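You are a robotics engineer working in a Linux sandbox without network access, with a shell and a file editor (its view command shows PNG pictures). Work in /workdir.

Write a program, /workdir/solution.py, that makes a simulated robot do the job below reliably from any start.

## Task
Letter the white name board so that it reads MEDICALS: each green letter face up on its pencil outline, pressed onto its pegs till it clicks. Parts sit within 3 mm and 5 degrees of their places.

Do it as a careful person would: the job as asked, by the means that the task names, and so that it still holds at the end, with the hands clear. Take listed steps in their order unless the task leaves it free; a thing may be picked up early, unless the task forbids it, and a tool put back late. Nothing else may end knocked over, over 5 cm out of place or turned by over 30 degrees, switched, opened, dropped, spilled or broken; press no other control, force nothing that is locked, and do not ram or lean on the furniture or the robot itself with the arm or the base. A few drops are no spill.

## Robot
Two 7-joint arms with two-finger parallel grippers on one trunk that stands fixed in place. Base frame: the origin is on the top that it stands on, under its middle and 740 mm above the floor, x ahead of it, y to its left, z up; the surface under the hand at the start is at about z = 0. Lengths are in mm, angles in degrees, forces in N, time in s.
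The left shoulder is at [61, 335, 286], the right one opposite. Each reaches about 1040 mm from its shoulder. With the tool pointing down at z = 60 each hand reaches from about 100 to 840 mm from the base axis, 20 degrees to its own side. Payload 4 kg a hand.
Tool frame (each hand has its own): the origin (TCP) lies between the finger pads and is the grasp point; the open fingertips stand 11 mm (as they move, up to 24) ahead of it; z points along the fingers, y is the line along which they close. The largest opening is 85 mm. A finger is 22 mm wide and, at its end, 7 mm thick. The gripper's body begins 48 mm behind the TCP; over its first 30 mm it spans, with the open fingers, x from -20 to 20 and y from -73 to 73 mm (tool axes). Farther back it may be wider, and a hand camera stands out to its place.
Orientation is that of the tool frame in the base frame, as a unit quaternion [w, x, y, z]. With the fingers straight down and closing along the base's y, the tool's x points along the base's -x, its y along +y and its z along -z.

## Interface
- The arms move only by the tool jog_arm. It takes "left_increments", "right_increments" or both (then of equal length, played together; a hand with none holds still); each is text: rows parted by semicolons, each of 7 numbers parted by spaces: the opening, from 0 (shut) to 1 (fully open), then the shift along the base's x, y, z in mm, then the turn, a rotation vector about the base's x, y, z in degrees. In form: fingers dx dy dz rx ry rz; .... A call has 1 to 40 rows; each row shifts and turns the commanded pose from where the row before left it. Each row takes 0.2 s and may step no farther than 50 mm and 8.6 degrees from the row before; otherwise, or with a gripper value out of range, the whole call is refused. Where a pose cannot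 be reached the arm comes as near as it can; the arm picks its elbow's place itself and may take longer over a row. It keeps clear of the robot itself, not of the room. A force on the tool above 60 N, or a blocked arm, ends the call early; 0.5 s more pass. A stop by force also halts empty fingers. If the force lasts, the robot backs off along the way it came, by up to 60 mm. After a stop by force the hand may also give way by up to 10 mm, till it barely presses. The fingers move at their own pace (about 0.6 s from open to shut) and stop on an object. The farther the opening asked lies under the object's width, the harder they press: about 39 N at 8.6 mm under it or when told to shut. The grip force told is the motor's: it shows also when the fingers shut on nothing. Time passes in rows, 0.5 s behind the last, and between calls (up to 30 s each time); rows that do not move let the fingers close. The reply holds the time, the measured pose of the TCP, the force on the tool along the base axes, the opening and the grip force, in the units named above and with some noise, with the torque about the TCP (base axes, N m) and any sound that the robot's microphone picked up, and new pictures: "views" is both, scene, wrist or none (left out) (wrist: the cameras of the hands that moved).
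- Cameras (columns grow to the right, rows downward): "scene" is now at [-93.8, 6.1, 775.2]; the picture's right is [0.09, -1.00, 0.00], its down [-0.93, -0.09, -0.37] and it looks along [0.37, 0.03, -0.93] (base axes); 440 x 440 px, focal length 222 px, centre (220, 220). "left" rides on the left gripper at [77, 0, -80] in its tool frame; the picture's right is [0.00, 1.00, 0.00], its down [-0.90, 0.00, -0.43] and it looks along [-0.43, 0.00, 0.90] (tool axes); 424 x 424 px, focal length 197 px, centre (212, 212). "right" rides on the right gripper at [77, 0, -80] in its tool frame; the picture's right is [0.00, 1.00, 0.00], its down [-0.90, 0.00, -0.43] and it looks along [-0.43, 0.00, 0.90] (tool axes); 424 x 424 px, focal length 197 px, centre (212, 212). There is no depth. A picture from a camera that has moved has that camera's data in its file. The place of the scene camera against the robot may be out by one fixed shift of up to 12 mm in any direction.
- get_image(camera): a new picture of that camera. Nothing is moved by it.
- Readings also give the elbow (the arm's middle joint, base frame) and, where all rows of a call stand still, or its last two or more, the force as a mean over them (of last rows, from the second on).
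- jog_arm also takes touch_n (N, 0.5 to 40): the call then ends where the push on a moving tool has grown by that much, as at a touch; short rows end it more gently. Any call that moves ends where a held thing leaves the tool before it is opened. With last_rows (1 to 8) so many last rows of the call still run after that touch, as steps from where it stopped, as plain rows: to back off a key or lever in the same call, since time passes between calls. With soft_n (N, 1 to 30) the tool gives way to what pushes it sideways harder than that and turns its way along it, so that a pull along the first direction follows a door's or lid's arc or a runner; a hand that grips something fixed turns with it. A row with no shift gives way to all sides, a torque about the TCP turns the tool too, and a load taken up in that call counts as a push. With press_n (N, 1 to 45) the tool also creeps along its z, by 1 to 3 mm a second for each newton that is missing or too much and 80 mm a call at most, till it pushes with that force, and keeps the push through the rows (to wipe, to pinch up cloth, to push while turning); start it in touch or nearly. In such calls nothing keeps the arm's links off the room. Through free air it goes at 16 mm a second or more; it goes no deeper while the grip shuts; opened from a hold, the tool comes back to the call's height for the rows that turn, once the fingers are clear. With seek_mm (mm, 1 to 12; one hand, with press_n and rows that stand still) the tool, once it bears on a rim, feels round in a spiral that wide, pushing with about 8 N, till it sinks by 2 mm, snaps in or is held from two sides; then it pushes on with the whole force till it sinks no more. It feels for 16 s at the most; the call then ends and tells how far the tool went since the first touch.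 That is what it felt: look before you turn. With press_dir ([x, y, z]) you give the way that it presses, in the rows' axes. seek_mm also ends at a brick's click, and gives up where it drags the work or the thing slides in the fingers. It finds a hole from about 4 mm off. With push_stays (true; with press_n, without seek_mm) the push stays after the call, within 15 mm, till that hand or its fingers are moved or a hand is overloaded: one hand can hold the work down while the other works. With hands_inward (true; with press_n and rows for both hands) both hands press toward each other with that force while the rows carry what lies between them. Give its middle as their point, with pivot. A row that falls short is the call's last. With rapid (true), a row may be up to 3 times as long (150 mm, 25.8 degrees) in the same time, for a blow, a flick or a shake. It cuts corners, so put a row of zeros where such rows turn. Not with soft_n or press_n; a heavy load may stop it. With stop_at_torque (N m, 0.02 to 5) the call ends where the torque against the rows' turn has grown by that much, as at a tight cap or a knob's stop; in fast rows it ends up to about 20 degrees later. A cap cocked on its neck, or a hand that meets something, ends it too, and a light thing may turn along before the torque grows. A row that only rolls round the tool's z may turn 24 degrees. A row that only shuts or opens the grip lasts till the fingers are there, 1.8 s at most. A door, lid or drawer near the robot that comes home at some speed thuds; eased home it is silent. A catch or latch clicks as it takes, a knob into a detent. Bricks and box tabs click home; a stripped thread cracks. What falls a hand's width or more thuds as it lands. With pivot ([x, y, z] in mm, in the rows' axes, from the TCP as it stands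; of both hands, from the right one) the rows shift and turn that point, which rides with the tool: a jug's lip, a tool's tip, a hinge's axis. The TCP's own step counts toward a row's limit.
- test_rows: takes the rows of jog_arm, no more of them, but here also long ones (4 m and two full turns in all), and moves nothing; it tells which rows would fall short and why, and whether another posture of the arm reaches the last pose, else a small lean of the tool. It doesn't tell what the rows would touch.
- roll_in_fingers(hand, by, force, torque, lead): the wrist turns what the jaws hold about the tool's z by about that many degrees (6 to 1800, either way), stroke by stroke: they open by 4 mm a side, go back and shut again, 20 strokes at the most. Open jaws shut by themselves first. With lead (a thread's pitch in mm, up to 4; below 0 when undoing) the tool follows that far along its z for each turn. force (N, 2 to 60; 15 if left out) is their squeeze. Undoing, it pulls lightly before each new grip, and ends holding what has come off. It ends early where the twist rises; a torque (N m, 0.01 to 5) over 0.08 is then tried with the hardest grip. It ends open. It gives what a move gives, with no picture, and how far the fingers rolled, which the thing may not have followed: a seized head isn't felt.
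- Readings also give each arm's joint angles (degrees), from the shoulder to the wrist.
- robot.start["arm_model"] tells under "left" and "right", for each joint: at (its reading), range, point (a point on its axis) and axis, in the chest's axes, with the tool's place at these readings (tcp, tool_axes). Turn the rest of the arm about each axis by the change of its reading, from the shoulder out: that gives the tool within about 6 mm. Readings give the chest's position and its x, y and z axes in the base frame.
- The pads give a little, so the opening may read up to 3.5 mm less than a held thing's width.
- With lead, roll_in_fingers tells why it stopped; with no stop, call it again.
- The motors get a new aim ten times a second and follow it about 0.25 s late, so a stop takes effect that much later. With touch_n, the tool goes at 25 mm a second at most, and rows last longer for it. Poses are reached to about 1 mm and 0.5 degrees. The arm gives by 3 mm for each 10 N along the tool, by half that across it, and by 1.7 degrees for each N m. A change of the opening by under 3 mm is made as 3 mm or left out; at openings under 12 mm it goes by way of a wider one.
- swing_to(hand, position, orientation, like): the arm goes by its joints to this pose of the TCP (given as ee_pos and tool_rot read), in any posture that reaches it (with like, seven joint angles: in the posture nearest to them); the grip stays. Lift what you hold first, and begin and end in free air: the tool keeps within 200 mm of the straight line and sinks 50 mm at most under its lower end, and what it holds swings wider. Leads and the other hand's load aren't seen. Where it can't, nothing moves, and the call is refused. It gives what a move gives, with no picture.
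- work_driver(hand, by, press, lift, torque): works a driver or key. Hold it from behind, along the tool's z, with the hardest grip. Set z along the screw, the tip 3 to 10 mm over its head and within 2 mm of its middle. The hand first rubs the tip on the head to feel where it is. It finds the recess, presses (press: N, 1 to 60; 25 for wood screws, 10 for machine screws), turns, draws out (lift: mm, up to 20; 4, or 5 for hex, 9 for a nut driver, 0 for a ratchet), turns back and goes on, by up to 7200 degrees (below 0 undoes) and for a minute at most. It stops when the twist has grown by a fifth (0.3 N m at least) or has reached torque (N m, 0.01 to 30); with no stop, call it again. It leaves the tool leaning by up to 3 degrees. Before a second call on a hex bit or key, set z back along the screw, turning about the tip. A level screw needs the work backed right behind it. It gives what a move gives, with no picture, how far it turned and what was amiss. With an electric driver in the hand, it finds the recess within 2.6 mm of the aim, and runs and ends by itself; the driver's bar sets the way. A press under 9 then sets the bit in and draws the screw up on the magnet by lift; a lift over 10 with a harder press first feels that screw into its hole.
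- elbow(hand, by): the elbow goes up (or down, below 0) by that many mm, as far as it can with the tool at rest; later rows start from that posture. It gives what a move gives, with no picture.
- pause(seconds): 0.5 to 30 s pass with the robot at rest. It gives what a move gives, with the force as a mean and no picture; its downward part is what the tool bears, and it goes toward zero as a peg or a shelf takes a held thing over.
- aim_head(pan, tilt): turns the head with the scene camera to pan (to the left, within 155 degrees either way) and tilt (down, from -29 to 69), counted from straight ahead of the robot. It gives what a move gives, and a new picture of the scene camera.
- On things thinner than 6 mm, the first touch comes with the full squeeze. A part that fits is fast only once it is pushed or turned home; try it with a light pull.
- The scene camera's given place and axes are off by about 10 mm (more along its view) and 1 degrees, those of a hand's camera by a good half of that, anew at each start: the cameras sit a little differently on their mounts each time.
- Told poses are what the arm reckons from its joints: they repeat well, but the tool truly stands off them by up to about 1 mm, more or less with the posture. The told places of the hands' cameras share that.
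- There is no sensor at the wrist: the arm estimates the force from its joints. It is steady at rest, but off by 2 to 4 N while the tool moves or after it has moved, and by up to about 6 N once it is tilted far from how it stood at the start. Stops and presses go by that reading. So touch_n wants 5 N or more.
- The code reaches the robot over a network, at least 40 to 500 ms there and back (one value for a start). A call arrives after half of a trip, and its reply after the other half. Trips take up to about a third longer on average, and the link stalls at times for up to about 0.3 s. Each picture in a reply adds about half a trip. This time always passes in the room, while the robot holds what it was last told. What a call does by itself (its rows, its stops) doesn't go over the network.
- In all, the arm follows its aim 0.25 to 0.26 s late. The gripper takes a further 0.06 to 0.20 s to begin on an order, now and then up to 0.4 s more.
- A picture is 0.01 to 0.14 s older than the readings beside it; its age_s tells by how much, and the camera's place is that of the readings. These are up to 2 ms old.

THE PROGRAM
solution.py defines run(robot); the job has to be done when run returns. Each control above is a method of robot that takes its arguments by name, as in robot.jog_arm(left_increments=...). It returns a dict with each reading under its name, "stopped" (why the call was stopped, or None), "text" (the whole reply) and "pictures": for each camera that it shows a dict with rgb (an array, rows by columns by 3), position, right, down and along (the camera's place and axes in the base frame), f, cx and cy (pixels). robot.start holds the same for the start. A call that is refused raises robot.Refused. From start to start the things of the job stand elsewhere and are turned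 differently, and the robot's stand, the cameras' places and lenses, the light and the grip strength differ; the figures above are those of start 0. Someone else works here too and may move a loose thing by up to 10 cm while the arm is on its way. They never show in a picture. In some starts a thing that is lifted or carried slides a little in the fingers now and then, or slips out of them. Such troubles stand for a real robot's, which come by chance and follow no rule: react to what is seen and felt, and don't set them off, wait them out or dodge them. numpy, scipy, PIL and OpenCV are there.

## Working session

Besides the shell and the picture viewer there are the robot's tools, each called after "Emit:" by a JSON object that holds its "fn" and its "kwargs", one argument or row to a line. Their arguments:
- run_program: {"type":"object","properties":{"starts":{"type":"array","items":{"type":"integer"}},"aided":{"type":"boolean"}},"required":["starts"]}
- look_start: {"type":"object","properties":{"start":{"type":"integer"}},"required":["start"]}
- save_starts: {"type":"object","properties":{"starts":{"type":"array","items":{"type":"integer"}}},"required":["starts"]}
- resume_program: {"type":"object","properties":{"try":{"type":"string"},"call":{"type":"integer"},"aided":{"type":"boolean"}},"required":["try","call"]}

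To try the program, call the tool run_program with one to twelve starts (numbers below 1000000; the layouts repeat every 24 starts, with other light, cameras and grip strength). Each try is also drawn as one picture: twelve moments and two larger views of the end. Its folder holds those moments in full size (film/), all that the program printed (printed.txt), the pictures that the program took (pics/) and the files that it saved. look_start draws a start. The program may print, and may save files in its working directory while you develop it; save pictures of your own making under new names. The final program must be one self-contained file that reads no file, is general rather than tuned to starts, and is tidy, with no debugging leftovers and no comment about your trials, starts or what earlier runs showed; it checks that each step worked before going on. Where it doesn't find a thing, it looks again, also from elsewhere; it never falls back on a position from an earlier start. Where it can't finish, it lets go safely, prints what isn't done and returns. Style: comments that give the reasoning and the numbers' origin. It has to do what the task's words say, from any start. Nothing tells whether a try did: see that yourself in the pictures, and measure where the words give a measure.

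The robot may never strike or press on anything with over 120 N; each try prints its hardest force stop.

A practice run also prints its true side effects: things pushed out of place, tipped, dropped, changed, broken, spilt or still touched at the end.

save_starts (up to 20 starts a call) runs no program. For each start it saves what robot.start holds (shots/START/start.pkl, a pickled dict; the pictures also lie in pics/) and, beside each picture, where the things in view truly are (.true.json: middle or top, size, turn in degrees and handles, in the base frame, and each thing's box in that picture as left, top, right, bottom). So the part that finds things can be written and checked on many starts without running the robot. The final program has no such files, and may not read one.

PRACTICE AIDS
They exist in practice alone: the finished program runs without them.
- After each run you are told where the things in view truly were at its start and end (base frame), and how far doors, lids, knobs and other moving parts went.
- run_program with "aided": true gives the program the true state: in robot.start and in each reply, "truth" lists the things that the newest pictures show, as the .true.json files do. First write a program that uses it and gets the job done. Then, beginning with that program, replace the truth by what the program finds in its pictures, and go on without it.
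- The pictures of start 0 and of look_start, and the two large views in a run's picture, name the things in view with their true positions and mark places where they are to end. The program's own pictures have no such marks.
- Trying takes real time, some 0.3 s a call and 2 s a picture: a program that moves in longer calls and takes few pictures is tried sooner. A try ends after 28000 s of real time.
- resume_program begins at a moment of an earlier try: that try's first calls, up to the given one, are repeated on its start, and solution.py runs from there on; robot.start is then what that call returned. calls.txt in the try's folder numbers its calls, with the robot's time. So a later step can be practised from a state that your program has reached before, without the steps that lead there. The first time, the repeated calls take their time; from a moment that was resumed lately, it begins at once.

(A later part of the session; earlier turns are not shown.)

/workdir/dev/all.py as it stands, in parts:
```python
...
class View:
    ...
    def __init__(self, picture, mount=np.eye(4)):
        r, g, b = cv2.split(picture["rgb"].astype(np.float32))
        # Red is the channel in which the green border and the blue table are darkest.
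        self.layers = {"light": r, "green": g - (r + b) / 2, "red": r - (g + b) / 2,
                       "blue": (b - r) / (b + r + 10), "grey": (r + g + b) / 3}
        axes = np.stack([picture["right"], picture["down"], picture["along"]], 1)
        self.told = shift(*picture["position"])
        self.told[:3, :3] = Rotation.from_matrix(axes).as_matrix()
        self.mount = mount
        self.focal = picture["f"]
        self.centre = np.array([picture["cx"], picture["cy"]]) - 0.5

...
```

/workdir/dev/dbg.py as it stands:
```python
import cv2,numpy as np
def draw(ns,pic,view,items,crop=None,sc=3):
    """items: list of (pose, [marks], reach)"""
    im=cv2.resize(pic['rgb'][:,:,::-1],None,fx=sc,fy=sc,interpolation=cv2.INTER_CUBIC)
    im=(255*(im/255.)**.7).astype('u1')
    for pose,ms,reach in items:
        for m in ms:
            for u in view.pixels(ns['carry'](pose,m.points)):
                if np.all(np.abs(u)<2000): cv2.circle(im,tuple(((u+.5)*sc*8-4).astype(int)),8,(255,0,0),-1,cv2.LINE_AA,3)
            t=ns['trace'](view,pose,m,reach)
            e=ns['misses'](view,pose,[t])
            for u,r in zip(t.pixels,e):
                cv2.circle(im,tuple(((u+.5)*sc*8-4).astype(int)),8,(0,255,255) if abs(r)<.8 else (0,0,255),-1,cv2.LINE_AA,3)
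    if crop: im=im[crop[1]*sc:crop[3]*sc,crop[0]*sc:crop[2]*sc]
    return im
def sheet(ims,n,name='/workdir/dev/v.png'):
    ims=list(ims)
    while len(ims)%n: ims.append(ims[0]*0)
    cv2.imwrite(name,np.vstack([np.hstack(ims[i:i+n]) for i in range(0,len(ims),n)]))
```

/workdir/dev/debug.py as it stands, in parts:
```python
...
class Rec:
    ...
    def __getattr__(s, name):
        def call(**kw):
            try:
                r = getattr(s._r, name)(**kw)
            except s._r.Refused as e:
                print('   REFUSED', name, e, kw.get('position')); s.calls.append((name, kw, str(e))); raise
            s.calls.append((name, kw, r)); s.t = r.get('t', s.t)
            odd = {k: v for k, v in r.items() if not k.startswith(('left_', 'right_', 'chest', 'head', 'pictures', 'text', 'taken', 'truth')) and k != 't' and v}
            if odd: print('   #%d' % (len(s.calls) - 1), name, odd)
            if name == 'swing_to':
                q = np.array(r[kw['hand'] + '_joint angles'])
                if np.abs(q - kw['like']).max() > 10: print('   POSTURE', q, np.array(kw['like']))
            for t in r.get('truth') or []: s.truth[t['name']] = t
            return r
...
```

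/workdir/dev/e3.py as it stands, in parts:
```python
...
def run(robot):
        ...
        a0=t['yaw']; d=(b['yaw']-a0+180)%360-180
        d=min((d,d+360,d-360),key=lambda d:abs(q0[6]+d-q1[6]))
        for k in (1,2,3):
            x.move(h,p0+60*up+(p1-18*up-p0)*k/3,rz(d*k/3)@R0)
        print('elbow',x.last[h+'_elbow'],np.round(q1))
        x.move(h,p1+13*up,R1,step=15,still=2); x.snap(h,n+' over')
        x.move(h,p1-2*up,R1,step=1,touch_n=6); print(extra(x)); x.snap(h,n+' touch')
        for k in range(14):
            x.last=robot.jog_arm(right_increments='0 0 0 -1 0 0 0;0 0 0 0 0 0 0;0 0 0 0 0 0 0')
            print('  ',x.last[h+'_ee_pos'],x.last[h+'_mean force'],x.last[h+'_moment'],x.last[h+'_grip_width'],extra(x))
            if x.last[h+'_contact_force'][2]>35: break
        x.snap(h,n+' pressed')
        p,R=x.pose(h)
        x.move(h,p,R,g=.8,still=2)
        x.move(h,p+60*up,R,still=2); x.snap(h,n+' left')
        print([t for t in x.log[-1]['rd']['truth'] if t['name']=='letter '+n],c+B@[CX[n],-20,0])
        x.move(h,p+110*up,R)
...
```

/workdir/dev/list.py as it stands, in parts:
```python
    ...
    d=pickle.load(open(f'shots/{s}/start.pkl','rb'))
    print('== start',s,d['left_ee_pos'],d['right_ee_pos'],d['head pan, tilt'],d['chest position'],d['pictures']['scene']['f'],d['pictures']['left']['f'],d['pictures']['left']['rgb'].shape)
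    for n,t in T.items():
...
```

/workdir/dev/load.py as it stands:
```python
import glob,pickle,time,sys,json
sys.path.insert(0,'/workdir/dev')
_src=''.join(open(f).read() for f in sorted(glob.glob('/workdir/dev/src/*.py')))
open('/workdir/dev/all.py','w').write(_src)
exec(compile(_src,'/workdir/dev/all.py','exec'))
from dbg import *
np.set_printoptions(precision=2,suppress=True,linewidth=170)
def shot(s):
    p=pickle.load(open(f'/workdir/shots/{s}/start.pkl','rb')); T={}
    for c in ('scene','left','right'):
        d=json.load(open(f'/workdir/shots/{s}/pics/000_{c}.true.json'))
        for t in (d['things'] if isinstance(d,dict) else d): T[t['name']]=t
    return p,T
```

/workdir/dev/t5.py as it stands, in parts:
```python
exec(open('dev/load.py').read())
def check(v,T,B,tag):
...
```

```bash
cd /workdir; sed -i "s/'left_', 'right_', 'chest'/'left', 'right', 'chest'/" dev/debug.py; grep -v -E "joints allow|^(left|right)_|^chest|^head|^t:" runs/007_start0/printed.txt | cut -c1-260
```

```text
[5 t20] board [  0.9    0.88 329.88] [-6.02  2.26  4.44 -0.35  0.54  0.83]
[7 t25] board [  0.68   0.89 257.94] [-7.1   0.31  5.35 -0.65 -0.01 -0.05]
[9 t31] board [  0.74   0.88 263.08] [11.04 -7.68  5.2   0.4   0.45  0.05]
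[9 t31] calibrated right [-2.16  6.42  6.81  0.51  0.36  0.1 ] [206.01 -38.18  18.     0.     0.   -83.14] 0.22586643958918348
[9 t31] read {'M': ([402.5, -131.6, 0.0], 0), 'I': ([355.8, -5.3, 6.5], 90)}
[9 t31] read {}
[9 t31] read {}
[11 t36] read {'C': ([356.8, -274.5, 0.0], 0), 'A': ([452.6, -247.6, 0.0], 0), 'M': ([401.6, -132.6, 0.0], 0)}
[11 t36] PLAN M right 0.71 Grip(x=0, y=0, heading=270, width=52, pressing=0) True
[14 t40] read {'M': ([402.0, -132.2, 0.0], 0), 'I': ([356.2, -7.5, 6.5], 90)}
[14 t40] hover M [0.43 0.33 0.   0.   0.   0.28]
[16 t46] grip M 52.1 52
[19 t53] board [  0.43   0.84 249.5 ] [ 0.76 -0.77 -0.24  0.02  0.12  0.02]
[19 t53] hand M [  0.9    0.88 158.93] [ 0.38 -0.73 -0.04 -0.21 -0.37 -0.65]
[19 t53] miss M [  0.77   0.24 -43.43  -0.12   0.46  -0.53]
[21 t56] board [  0.26   0.91 118.28] [-0.26 -0.07  0.06 -0.01  0.07 -0.02]
[21 t56] hand M [  0.88   0.85 152.81] [0.33 0.03 0.41 0.03 0.58 0.13]
[21 t56] miss M [ 0.39  0.01 -0.64 -0.03 -0.61  0.03]
     touch [-0.4   0.2   0.64  0.    0.    0.  ] [-3.0, -2.2, 2.4] [0.35, -0.39, 0.12] 52.1 59.4
     push [-0.3   0.3   0.64  0.    0.    0.  ] [-3.01, -2.69, 4.2] [0.36, -0.4, 0.15] 52.1 60.5
     push [-0.3   0.3   0.64  0.    0.    0.  ] [-3.17, -3.35, 6.48] [0.33, -0.39, 0.16] 52.1 61.7
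     push [-0.3   0.3   0.54  0.    0.    0.  ] [-3.29, -4.04, 8.45] [0.33, -0.39, 0.17] 52.1 62.8
     push [-0.2   0.3   0.54  0.    0.    0.  ] [-3.42, -4.73, 10.54] [0.3, -0.4, 0.17] 52.1 64.0
     push [-0.2   0.3   0.54  0.    0.    0.  ] [-3.54, -5.39, 12.57] [0.3, -0.38, 0.17] 52.1 65.1
     push [-0.2   0.4   0.44  0.    0.    0.  ] [-3.68, -6.04, 14.75] [0.29, -0.38, 0.17] 52.1 66.3
     push [-0.2   0.4   0.44  0.    0.    0.  ] [-3.77, -6.67, 16.71] [0.25, -0.37, 0.18] 52.1 67.4
     push [-0.1   0.4   0.44  0.    0.    0.  ] [-3.89, -7.29, 18.62] [0.26, -0.36, 0.17] 52.1 68.6
     push [-0.1   0.5   0.34  0.    0.    0.  ] [-3.98, -7.91, 20.75] [0.21, -0.34, 0.18] 52.1 69.7
     push [0.   0.5  0.24 0.   0.   0.  ] [-4.07, -8.47, 22.58] [0.22, -0.33, 0.16] 52.1 70.9
     push [0.   0.5  0.24 0.   0.   0.  ] [-4.0, -8.42, 22.65] [0.21, -0.32, 0.17] 52.1 72.0
     push [ 0.    0.4  -0.56  0.01 -0.11  0.  ] [-5.51, -9.41, 24.01] [0.18, -0.51, 0.16] 52.1 73.2
     push [ 0.    0.4  -0.56  0.01 -0.11  0.  ] [-5.56, -10.02, 26.43] [0.16, -0.51, 0.16] 52.1 74.3
     push [ 0.    0.5  -0.56  0.01 -0.11  0.  ] [-5.68, -10.61, 28.37] [0.16, -0.5, 0.15] 52.1 75.5
[37 t76] board [ 0.2   0.88 94.18] [ 0.33  0.32 -0.12  0.03  0.11 -0.02]
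[37 t76] hand M [  0.89   0.86 155.45] [-0.59 -0.13 -0.22 -0.03 -0.06 -0.05]
SEATED? [-0.1   0.11 -0.3   0.04  0.39  0.04]
[41 t81] board [  0.46   0.94 214.01] [-0.19 -0.01  0.1   0.03  0.1   0.09]
AFTER M [ 0.12  0.06 -0.73 -0.35 -0.51  0.01] (np.float64(0.9357798165137615), np.float64(0.9212672495960984), np.float64(165.56954395517062)) {'name': 'letter m', 'centre': [167.0, 128.0, 26.0], 'size': [52.0, 54.0, 16.0], 'yaw': -83.0, 'tilt': 0, 'foot_top_z
[41 t81] PLAN C right 1.03 Grip(x=2.5, y=0, heading=180, width=54, pressing=0) True
[44 t95] read {'C': ([356.6, -275.6, 0.0], 0)}
[44 t95] hover C [-0.16 -1.18  0.    0.    0.    0.22]
[46 t101] grip C 53.5 54
[49 t112] board [  0.6    0.92 307.99] [-1.33  0.99  0.22 -0.   -0.06 -0.02]
[49 t112] hand C [ 0.92  0.96 40.9 ] [ 0.19 -0.53 -0.44 -0.26  0.35  0.22]
[49 t112] miss C [ -0.43   1.37 -44.49  -0.29   0.08   0.49]
[51 t114] board [  0.5    0.87 257.56] [-0.11 -0.06 -0.06 -0.01  0.03 -0.01]
[51 t114] hand C [ 0.93  0.97 41.45] [-0.5   0.15  0.74 -0.17  0.21  0.05]
[51 t114] miss C [-0.71 -0.6   0.4  -0.54  0.3  -0.04]
[53 t115] board [  0.5    0.87 255.11] [-0.02 -0.03  0.16 -0.01  0.04  0.03]
[53 t115] hand C [ 0.95  0.97 41.46] [ 0.22 -0.34 -0.16 -0.06 -0.11 -0.05]
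[53 t115] miss C [-0.47  0.19 -0.23  0.08 -0.07 -0.06]
[55 t116] board [  0.5    0.88 255.56] [ 0.19  0.02  0.21 -0.03  0.06 -0.01]
[55 t116] hand C [ 0.93  0.98 41.52] [-0.34  0.28  0.15 -0.02 -0.05 -0.02]
[55 t116] miss C [ 0.6   0.42 -0.11  0.11 -0.02 -0.09]
[57 t118] board [  0.49   0.86 250.55] [-0.1   0.16  0.22 -0.02  0.05 -0.  ]
[57 t118] hand C [ 0.95  0.98 41.52] [ 0.23 -0.15 -0.17 -0.02  0.06  0.  ]
[57 t118] miss C [-0.33 -0.54  0.12  0.06 -0.01 -0.08]
[59 t119] board [  0.5    0.86 254.07] [ 0.02 -0.16  0.23 -0.04  0.05  0.01]
[59 t119] hand C [ 0.96  0.97 41.46] [-0.04  0.12  0.02 -0.   -0.05  0.08]
[59 t119] miss C [-0.42  0.33  0.06  0.1  -0.01  0.  ]
     touch [0.3  1.1  1.54 0.   0.   0.  ] [-2.7, 0.8, 3.7] [-0.15, -0.46, 0.07] 53.5 122.8
     push [0.4  1.2  1.44 0.   0.   0.  ] [-2.92, 0.46, 5.7] [-0.13, -0.48, 0.05] 53.5 123.9
     push [ 0.5   1.2   1.34  0.09 -0.08 -0.  ] [-3.2, -0.05, 8.43] [-0.12, -0.48, 0.04] 53.5 125.1
     push [ 0.3   1.1   1.14  0.26 -0.23 -0.  ] [-1.69, -0.74, 11.46] [-0.09, -0.54, 0.08] 53.5 126.2
     push [ 0.3   1.1   1.14  0.26 -0.23 -0.  ] [-3.72, -0.76, 14.05] [-0.09, -0.52, 0.07] 53.5 127.4
     push [ 0.4   1.1   1.04  0.26 -0.23 -0.  ] [-4.03, -1.17, 16.92] [-0.11, -0.52, 0.06] 53.5 128.5
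     push [ 0.4   1.2   1.04  0.26 -0.23 -0.  ] [-3.94, -1.15, 16.9] [-0.13, -0.51, 0.05] 53.5 129.7
     push [ 0.4   1.    0.84  0.26 -0.23 -0.  ] [-2.06, -1.76, 19.41] [-0.15, -0.5, 0.07] 53.5 130.8
     push [ 0.3   0.7   0.04  0.27 -0.39  0.  ] [-2.1, -1.89, 22.19] [-0.15, -0.48, 0.05] 53.5 132.0
     push [ 0.2   0.7   0.04  0.27 -0.39  0.  ] [-1.76, -1.86, 22.52] [-0.16, -0.51, 0.07] 53.5 133.2
     push [ 0.2   0.7   0.04  0.27 -0.39  0.  ] [-1.87, -2.31, 25.24] [-0.18, -0.53, 0.09] 53.5 134.3
     push [ 0.2   0.7   0.04  0.27 -0.39  0.  ] [-2.06, -2.71, 27.97] [-0.19, -0.51, 0.06] 53.5 135.5
     push [ 0.2   0.8  -0.16  0.27 -0.39  0.  ] [-2.24, -3.02, 30.25] [-0.2, -0.47, 0.08] 53.5 136.6
     push [ 0.4   0.8  -1.06  0.27 -0.39  0.  ] [-2.16, -3.28, 31.72] [-0.16, -0.46, 0.09] 53.5 137.8
     push [ 0.4   1.1  -1.96  0.26 -0.23 -0.  ] [-2.49, -3.29, 32.84] [-0.18, -0.5, 0.1] 53.5 138.9
[76 t139] board [  0.41   0.8  214.17] [ 0.13  0.43  0.19 -0.02  0.01 -0.03]
[76 t139] hand C [ 0.93  0.98 41.52] [-0.14 -0.01 -2.15  0.03  0.66  0.07]
SEATED? [ 0.03  0.31 -0.03  0.79 -0.08 -0.06]
[80 t144] board [  0.72   0.95 341.52] [-0.13 -0.42 -0.11 -0.03 -0.04  0.02]
AFTER C [ 0.37  0.17 -1.01  0.39  0.    0.02] (np.float64(1.0), np.float64(0.9764949512606342), np.float64(41.54405132652293)) {'name': 'letter c', 'centre': [189.0, -64.0, 26.0], 'size': [43.0, 54.0, 16.0], 'yaw': -83.0, 'tilt': 0, 'foot_top_z': [18.0, 34.0]}
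[80 t144] PLAN A right 1.35 Grip(x=-9, y=0, heading=180, width=54, pressing=0) True
[83 t150] read {'A': ([451.7, -248.8, 0.0], 0)}
[83 t150] hover A [-0.92 -1.18  0.    0.    0.    0.08]
[85 t156] grip A 54.0 54
[88 t163] board [  0.42   0.87 199.82] [-0.4  -0.03  0.25 -0.    0.07 -0.  ]
[88 t163] hand A [ 0.93  0.91 84.68] [-1.62 -1.01  1.66  0.49  0.49  0.9 ]
[88 t163] miss A [  0.     1.89 -42.11  -0.52  -0.44   0.91]
[90 t166] board [  0.33   0.78 133.9 ] [ 0.15  0.19  0.19 -0.03  0.1  -0.02]
[90 t166] hand A [ 0.96  0.93 86.46] [-0.26  0.6   0.2  -0.62 -0.33 -0.57]
[90 t166] miss A [-0.41  0.97  0.07  0.34  0.58 -0.71]
[92 t167] board [  0.32   0.78 131.52] [-0.31  0.14  0.15 -0.05  0.09  0.01]
[92 t167] hand A [ 0.95  0.92 85.56] [ 0.02 -0.53 -0.24 -0.1  -0.19  0.02]
[92 t167] miss A [-0.03 -0.42 -0.05 -0.05  0.33  0.06]
[94 t168] board [  0.32   0.77 129.44] [-0.21 -0.01  0.14 -0.    0.07  0.01]
[94 t168] hand A [ 0.95  0.92 85.56] [ 0.02 -0.23  0.41 -0.09  0.03 -0.13]
[94 t168] miss A [ 0.06  0.5  -0.14  0.07 -0.19 -0.03]
[96 t169] board [  0.33   0.75 135.26] [ 0.31 -0.05  0.35 -0.02  0.06 -0.01]
[96 t169] hand A [ 0.96  0.93 86.46] [ 0.1   0.41 -0.4   0.06 -0.04  0.04]
[96 t169] miss A [ 0.1  -0.62  0.24 -0.01  0.32 -0.03]
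[98 t170] board [  0.32   0.77 130.07] [ 0.02 -0.18  0.17 -0.03  0.08  0.02]
[98 t170] hand A [ 0.94  0.91 84.65] [-0.3   0.06  0.39  0.02  0.11  0.03]
[98 t170] miss A [ 0.11  0.51  0.29 -0.02 -0.25  0.07]
     touch [ 0.2   1.2   4.61 -0.24 -0.1   0.01] [-2.5, 1.4, -0.3] [-0.22, -0.25, 0.2] 54.0 173.8
     push [ 0.3   0.8   4.51 -0.23 -0.26  0.02] [-3.01, 1.86, 2.04] [-0.33, -0.33, 0.21] 54.0 175.0
     push [ 0.3   0.9   4.51 -0.3  -0.34  0.03] [-3.28, 1.33, 4.87] [-0.35, -0.36, 0.2] 54.0 176.1
     push [ 0.2   0.9   4.41 -0.38 -0.44 -0.04] [-3.61, 1.07, 7.71] [-0.38, -0.39, 0.19] 54.0 177.3
     push [ 0.3   0.9   4.41 -0.38 -0.44 -0.04] [-3.71, 0.77, 10.56] [-0.4, -0.37, 0.16] 54.0 178.4
     push [ 0.3   1.    4.41 -0.31 -0.35 -0.05] [-3.7, 0.47, 13.32] [-0.42, -0.35, 0.2] 54.0 179.6
     push [ 0.3   1.    4.31 -0.39 -0.27  0.02] [-3.59, 0.15, 16.27] [-0.42, -0.29, 0.22] 54.0 180.7
     push [ 0.4   1.1   4.21 -0.32 -0.17  0.1 ] [-3.46, -0.09, 18.85] [-0.45, -0.2, 0.25] 54.0 181.9
     push [ 0.4   1.2   4.21 -0.32 -0.17  0.1 ] [-3.37, -0.08, 19.01] [-0.43, -0.18, 0.25] 54.0 183.0
     push [ 0.5   1.3   4.11 -0.33 -0.01  0.09] [-3.07, -0.38, 21.58] [-0.41, -0.06, 0.28] 54.0 184.2
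     push [ 0.6   1.5   3.41 -0.17  0.18  0.31] [-3.88, 0.65, 23.77] [-0.38, -0.01, 0.32] 53.5 185.3
     push [ 0.7   1.7   2.51 -0.17  0.18  0.31] [-3.11, 0.82, 24.72] [-0.31, 0.07, 0.3] 54.0 186.5
     push [ 0.8   1.9   1.61 -0.17  0.18  0.31] [-1.96, 1.11, 26.08] [-0.41, -0.07, 0.34] 54.0 187.7
     push [ 1.    1.7   0.41 -0.11  0.4  -0.03] [-0.64, 1.18, 25.14] [-0.38, 0.11, 0.25] 54.5 188.8
     push [ 0.8   1.6  -0.39 -0.11  0.4  -0.03] [-0.85, 0.56, 26.25] [-0.31, 0.09, 0.24] 54.5 190.0
[115 t190] board [  0.31   0.72 128.42] [-0.1  -0.01  0.1  -0.01  0.06 -0.03]
[115 t190] hand A [ 0.96  0.93 86.46] [-1.99 -0.8  -4.72  3.74 -8.48  1.01]
SEATED? [-0.03 -0.09  5.6  -8.82  3.1  -1.62]
[119 t195] board [  0.53   0.93 215.77] [ 0.11 -0.09  0.09 -0.    0.07  0.01]
AFTER A [ 0.81 -0.01  0.28 -5.49  6.82 -3.33] (np.float64(0.9781021897810219), np.float64(0.9600700466609491), np.float64(89.16665014256792)) {'name': 'letter a', 'centre': [196.0, -116.0, 29.0], 'size': [50.0, 54.0, 16.0], 'yaw': -87.0, 'tilt': 9, 'foot_top_z
[119 t195] PLAN I right 3.28 Grip(x=0, y=0, heading=0, width=54, pressing=inf) False
[122 t200] read {'I': ([354.5, -8.5, 6.5], 90)}
[122 t200] hover I [-1.72 -1.05  0.   -0.    0.    0.75]
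[124 t206] grip I 54.0 54
[125 t207] spot [500.  25.   0.] 59.99999999999997
   REFUSED swing_to it found no way there; nothing moved [490.7, 8.89192748960944, 93.7]
   REFUSED swing_to it found no way there; nothing moved [490.7, 8.89192748960944, 93.7]
Traceback (most recent call last):
  File "solution.py", line 1256, in run
    main(REC)
    ~~~~^^^^^
  File "solution.py", line 1282, in main
    job.step()
    ~~~~~~~~^^
  File "solution.py", line 1224, in step
    self.set_down(np.eye(4))
    ~~~~~~~~~~~~~^^^^^^^^^^^
  File "solution.py", line 1154, in set_down
    arm.travel(shift(z=72) @ tool)
    ~~~~~~~~~~^^^^^^^^^^^^^^^^^^^^
  File "solution.py", line 770, in travel
    raise Trouble(f"the {self.hand} arm found no way")
<run_path>.Trouble: the right arm found no way
```

View /workdir/runs/007_start0/film.png

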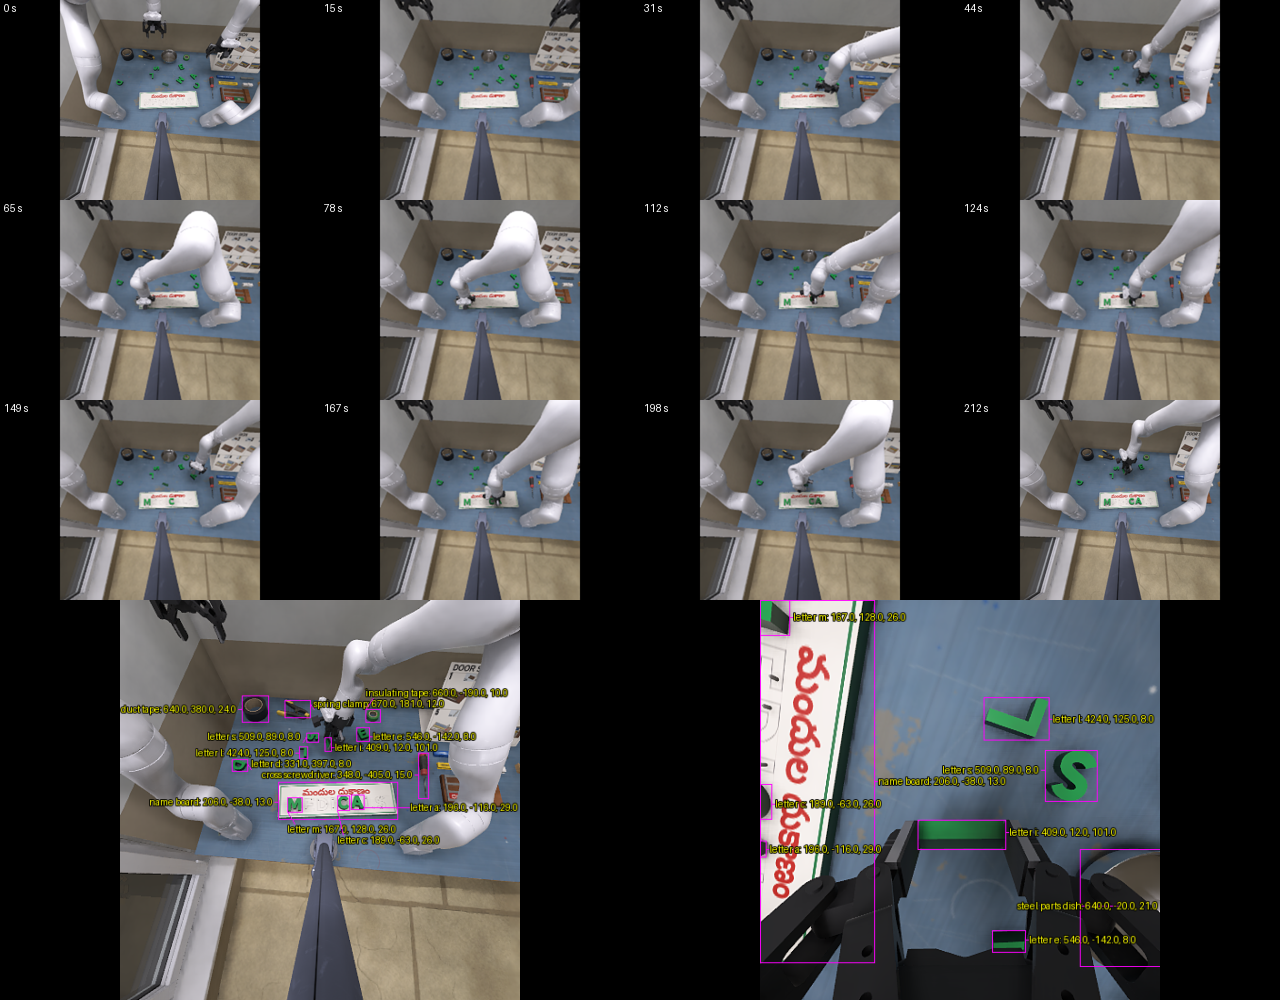

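```bash
cd /workdir; cat > dev/t7.py <<'E'
exec(open('dev/load.py').read())
C=pickle.load(open(sys.argv[1]+'/calls.pkl','rb'))
keys=set()
for n,kw,r in C:
    if isinstance(r,dict): keys|=set(r)
print(keys)
import re
print(set(re.sub(r'[-\d.]+','',l)[:70] for n,kw,r in C if isinstance(r,dict) for l in r.get('text','').split('\n')))
cmd=None
for i,(n,kw,r) in enumerate(C):
    if not isinstance(r,dict) or 'right_ee_pos' not in r: continue
    p=np.array(r['right_ee_pos'])
    if n=='swing_to' and kw['hand']=='right': cmd=np.array(kw['position']); print(i,'swing',p-cmd,r['right_joint angles'])
    elif n=='jog_arm' and 'right_increments' in kw:
        rows=np.array([[float(x) for x in s.split()] for s in kw['right_increments'].split(';')]); d=rows[:,1:].sum(0); cmd=cmd+d[:3]
        print(i,len(rows),'d',d,'err',p-cmd,r['right_joint angles'],r['right_contact_force'],bool(r['stopped']))
E
python3 dev/t7.py runs/007_start0 | grep -v "^[0-9]* 3 d" | cut -c1-1500
```

```text
{'truth', 'arm_model', 'right_mean force', 'stopped in row 12 (right hand)', 'left_grip_width', 'right_joint angles', 'left_tool_rot', 'right_tool_rot', 'right_finger_force', 'stopped in row 14 (right hand)', 'left_joint angles', 'left_mean force', 'heard', "right joints allow a turn about the tool's z of", 'right_moment', 'right_contact_force', 'left_ee_pos', 'chest position', 't', 'head pan, tilt', 'chest axes', 'text', 'right_elbow', 'pictures', 'taken', 'left_contact_force', 'left_moment', 'left_finger_force', 'stopped in row 9 (right hand)', 'right_ee_pos', 'left_elbow', 'right_grip_width', 'stopped'}
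{'right_joint angles: [, , , , , , ]', 'head pan, tilt: [, ]', 'left_ee_pos: [, , ]', 'right_finger_force: ', 'left_mean force: [, , ]', 'stopped in row  (right hand): the force on the tool changed by as much', 'left_contact_force: [, , ]', 'left_finger_force: ', 'heard: snap', 'right_tool_rot: [, , , ]', 'right_mean force: [, , ]', 'left_tool_rot: [, , , ]', 'right_contact_force: [, , ]', "right joints allow a turn about the tool's z of: [, ]", 'chest axes: [[, , ], [, , ], [, , ]]', 'left_grip_width: ', 'taken', 'right_grip_width: ', 't: ', 'left_joint angles: [, , , , , , ]', 'left_elbow: [, , ]', 'right_elbow: [, , ]', 'chest position: [, , ]', 'right_moment: [, , ]', 'left_moment: [, , ]', 'right_ee_pos: [, , ]'}
2 swing [-0.1  0.2 -0.4] [-1.6, 7.5, -1.8, 68.5, 0.4, 103.8, -0.2]
4 swing [-0.29 -0.05 -0.36] [60.4, 16.5, -2.6, 102.7, 1.2, 60.8, -1.2]
6 swing [ 0.36 -0.06  0.04] [71.3, 28.9, -2.8, 102.7, 1.8, 48.5, 56.5]
8 swing [0.26 0.45 0.24] [46.2, 9.6, -0.8, 134.4, 0.2, 36.2, -56.7]
10 swing [-0.24 -0.15 -0.05] [11.3, 17.8, 0.5, 117.0, -0.5, 45.4, 0.6]
12 swing [0.29 0.46 0.08] [29.4, 28.8, -0.5, 113.6, 0.3, 37.4, 24.8]
13 4 d [0. 0. 0. 0. 0. 0.] err [0.29 0.26 0.18] [29.4, 28.8, -0.6, 113.7, 0.4, 37.4, 24.7] [-2.9, 1.2, 1.1] False
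15 16 d [  0.15   0.06 -72.18  -0.06   0.11   0.17] err [-0.76  0.   -0.24] [29.4, 38.1, -0.6, 116.6, 0.7, 25.2, 24.4] [-3.4, -0.8, 2.6] False
16 4 d [0. 0. 0. 0. 0. 0.] err [-0.16  0.2   0.26] [29.1, 38.1, -0.8, 116.3, 0.7, 25.7, 24.6] [-4.0, -1.0, 2.4] False
17 6 d [ 0.   0.  71.2  0.   0.   0. ] err [0.14 0.1  0.56] [28.7, 29.0, -1.4, 113.4, 0.8, 37.7, 24.4] [-3.7, -0.2, 0.7] False
18 swing [ 0.24 -0.22 -0.72] [78.6, 35.9, 2.6, 99.0, -2.0, 45.2, 111.8]
20 10 d [  0.96   0.29 -43.43  -0.12   0.47  -0.53] err [-0.02 -0.31  0.52] [77.5, 40.4, 1.6, 100.6, -2.2, 39.4, 111.6] [-2.4, -0.2, 2.0] False
22 14 d [  0.     0.   -12.65   0.     0.     0.  ] err [-0.42 -0.11  3.17] [77.3, 41.5, 1.3, 100.8, -2.0, 38.0, 111.4] [-3.0, -2.2, 2.4] True
38 4 d [0. 0. 0. 0. 0. 0.] err [-0.32 -0.11 15.87] [77.1, 41.6, 1.0, 100.9, -1.5, 37.7, 111.1] [-4.1, -1.3, 0.8] False
39 5 d [ 0.   0.  53.5  0.   0.   0. ] err [-0.22 -0.31  3.17] [76.8, 37.3, 0.4, 99.5, -0.8, 43.4, 110.5] [-3.1, -2.1, 0.5] False
40 2 d [ 0.   0.  12.7  0.   0.   0. ] err [-0.42 -0.01  3.37] [76.7, 36.0, 0.3, 98.8, -0.6, 45.4, 110.3] [-2.5, -1.0, 0.6] False
42 swing [ 0.1  -0.12 -0.15] [13.1, 20.8, 3.2, 129.9, -2.6, 29.4, -127.4]
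43 4 d [0. 0. 0. 0. 0. 0.] err [ 0.   -0.12 -0.15] [13.1, 20.8, 3.2, 129.9, -2.6, 29.4, -127.5] [-3.7, -0.5, 0.5] False
45 16 d [ -0.17  -1.06 -71.85  -0.11  -0.06   0.39] err [-0.13 -0.36 -0.3 ] [11.2, 33.0, 1.3, 133.4, -3.6, 13.6, -125.8] [-3.6, -0.6, 1.1] False
46 4 d [0. 0. 0. 0. 0. 0.] err [-0.03 -0.56 -0.2 ] [12.1, 33.0, 2.0, 133.4, -3.6, 13.7, -126.2] [-3.7, -0.9, 0.6] False
47 6 d [ 0.   0.  71.7  0.   0.   0. ] err [ 0.97 -0.56 -0.1 ] [12.3, 20.9, 2.2, 129.9, -1.1, 29.3, -128.5] [-1.8, -1.1, 0.1] False
48 swing [-0.34 -0.47  0.25] [62.1, 20.0, -1.7, 131.5, 1.3, 28.7, 31.9]
50 10 d [ -0.38   1.49 -44.48  -0.29   0.08   0.49] err [0.04 0.44 0.33] [62.5, 27.7, -1.5, 133.6, 2.2, 18.8, 31.3] [-2.1, -0.1, 2.1] False
52 2 d [-0.59 -0.38  0.42 -0.54  0.3  -0.04] err [0.93 0.02 0.61] [62.0, 27.8, -1.8, 133.0, 2.0, 20.0, 31.6] [-2.3, 0.6, 1.2] False
54 2 d [-0.5   0.16 -0.23  0.08 -0.07 -0.06] err [ 0.23 -0.04  0.94] [62.2, 27.8, -1.8, 133.2, 2.0, 19.9, 31.5] [-2.1, -0.4, 1.4] False
56 2 d [ 0.59  0.37 -0.11  0.11 -0.02 -0.09] err [0.63 0.49 0.65] [62.1, 27.9, -1.8, 132.9, 2.0, 20.1, 31.5] [-1.8, 0.8, 1.7] False
58 2 d [-0.33 -0.56  0.12  0.06 -0.01 -0.08] err [0.97 0.05 0.63] [62.0, 27.8, -1.8, 133.1, 2.1, 20.0, 31.6] [-1.2, 1.0, 1.8] False
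60 2 d [-0.43  0.29  0.05  0.1  -0.01  0.  ] err [ 0.59 -0.24  0.28] [62.2, 27.8, -1.8, 133.2, 2.0, 19.9, 31.5] [-1.5, 1.0, 1.1] False
61 13 d [  0.     0.   -11.94   0.     0.     0.  ] err [0.89 0.86 3.82] [62.3, 29.4, -1.7, 133.4, 2.2, 18.1, 31.3] [-2.7, 0.8, 3.7] True
77 4 d [0. 0. 0. 0. 0. 0.] err [ 0.89  0.66 14.32] [62.6, 29.9, -1.5, 133.9, 2.5, 16.6, 30.9] [-2.9, 1.3, 3.9] False
78 5 d [ 0.   0.  55.5  0.   0.   0. ] err [0.79 0.36 4.12] [61.6, 22.0, -2.7, 131.7, 2.2, 26.7, 31.2] [-3.4, -2.3, 0.7] False
79 2 d [ 0.   0.  10.2  0.   0.   0. ] err [0.19 0.46 4.12] [61.5, 20.4, -2.9, 131.0, 2.0, 29.1, 31.2] [-3.1, -0.4, 0.0] False
81 swing [ 0.47  0.34 -0.15] [17.0, 26.0, -1.9, 120.7, 17.9, 27.9, 115.8]
82 4 d [0. 0. 0. 0. 0. 0.] err [ 0.37  0.34 -0.15] [16.9, 26.0, -2.1, 120.8, 18.0, 27.8, 116.2] [-2.7, -1.5, 0.9] False
84 16 d [ -1.3   -1.53 -71.85  -0.05  -0.02  -0.02] err [-0.03 -0.33 -0.4 ] [20.7, 36.1, 3.3, 124.3, 22.6, 14.1, 110.7] [-3.8, -0.6, 1.9] False
85 4 d [0. 0. 0. 0. 0. 0.] err [-0.03 -0.33 -0.1 ] [20.8, 36.0, 3.4, 124.3, 22.6, 14.1, 110.6] [-3.9, -0.7, 2.0] False
86 6 d [ 0.  0. 70.  0.  0.  0.] err [-0.43  0.17 -0.3 ] [15.7, 26.0, -3.4, 121.3, 19.7, 27.4, 114.6] [-2.4, -0.7, -0.2] False
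87 swing [ 0.44  0.04 -0.25] [64.3, 21.5, -0.9, 129.8, 9.0, 37.5, 24.2]
89 10 d [ -0.4    2.11 -42.23  -0.52  -0.44   0.91] err [ 0.33 -0.47 -0.22] [66.3, 28.7, 0.4, 131.7, 11.8, 29.0, 21.3] [-2.8, -1.7, -1.2] False
91 2 d [ 0.01  0.83  0.16  0.34  0.58 -0.71] err [ 0.52 -0.01 -0.38] [65.1, 28.6, -0.2, 131.6, 10.9, 28.8, 21.9] [-1.6, -0.9, -1.7] False
93 2 d [ 0.11 -0.4  -0.06 -0.05  0.33  0.06] err [ 0.61 -0.41  0.08] [64.2, 28.6, -0.7, 131.5, 10.5, 29.1, 22.7] [-2.7, -0.9, -0.8] False
95 2 d [-0.03  0.47 -0.12  0.07 -0.19 -0.03] err [ 0.24 -0.08 -0.3 ] [65.2, 28.6, -0.2, 131.6, 10.9, 28.8, 21.9] [-2.3, -1.5, -0.3] False
97 2 d [ 0.25 -0.61  0.24 -0.01  0.32 -0.03] err [ 0.19 -0.37 -0.44] [64.2, 28.7, -0.7, 131.5, 10.6, 29.0, 22.7] [-2.6, -0.7, -0.9] False
99 2 d [-0.02  0.52  0.28 -0.02 -0.25  0.07] err [ 0.1  -0.89  0.18] [64.2, 28.5, -0.7, 131.5, 10.5, 29.2, 22.7] [-2.8, 0.1, -0.7] False
100 13 d [  0.     0.   -11.71   0.     0.     0.  ] err [0.3  0.31 6.79] [64.7, 29.5, -0.4, 131.5, 10.9, 28.2, 22.1] [-2.5, 1.4, -0.3] True
116 4 d [0. 0. 0. 0. 0. 0.] err [ 0.6   0.51 15.89] [63.6, 30.4, -1.0, 131.4, 10.7, 27.5, 22.6] [-2.3, 1.5, 0.7] False
117 5 d [ 0.   0.  49.6  0.   0.   0. ] err [ 0.6  -0.99  6.59] [63.4, 23.7, -2.1, 129.7, 9.9, 36.0, 23.2] [-3.8, -1.3, 0.8] False
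118 2 d [0.  0.  9.3 0.  0.  0. ] err [ 0.1  -0.39  7.19] [63.2, 22.2, -2.4, 129.0, 9.6, 38.2, 23.5] [-2.6, -0.4, 0.1] False
120 swing [ 0.59  0.04 -0.6 ] [69.9, 34.0, -1.4, 115.3, 50.2, 41.7, 50.7]
121 4 d [0. 0. 0. 0. 0. 0.] err [ 0.39  0.24 -0.6 ] [70.0, 34.0, -1.4, 115.3, 50.2, 41.7, 50.7] [-2.4, -1.1, 2.3] False
123 16 d [ -2.19  -1.57 -71.4    0.17  -0.05   0.77] err [ 0.88  0.11 -0.6 ] [75.0, 43.4, 5.6, 118.1, 59.5, 30.5, 38.0] [-3.8, -1.6, 3.6] False
124 4 d [0. 0. 0. 0. 0. 0.] err [ 0.98  0.11 -0.6 ] [75.0, 43.4, 5.6, 118.1, 59.4, 30.6, 38.1] [-4.0, -2.3, 3.4] False
125 6 d [ 0.   0.  69.9  0.   0.   0. ] err [ 0.48 -0.19 -0.4 ] [70.6, 33.6, -0.6, 116.5, 51.1, 40.2, 50.2] [-1.9, -2.3, 1.9] False
127 swing [-0.1   0.52  0.05] [35.4, 33.6, 0.9, 99.0, -21.2, 46.2, 92.2]
```

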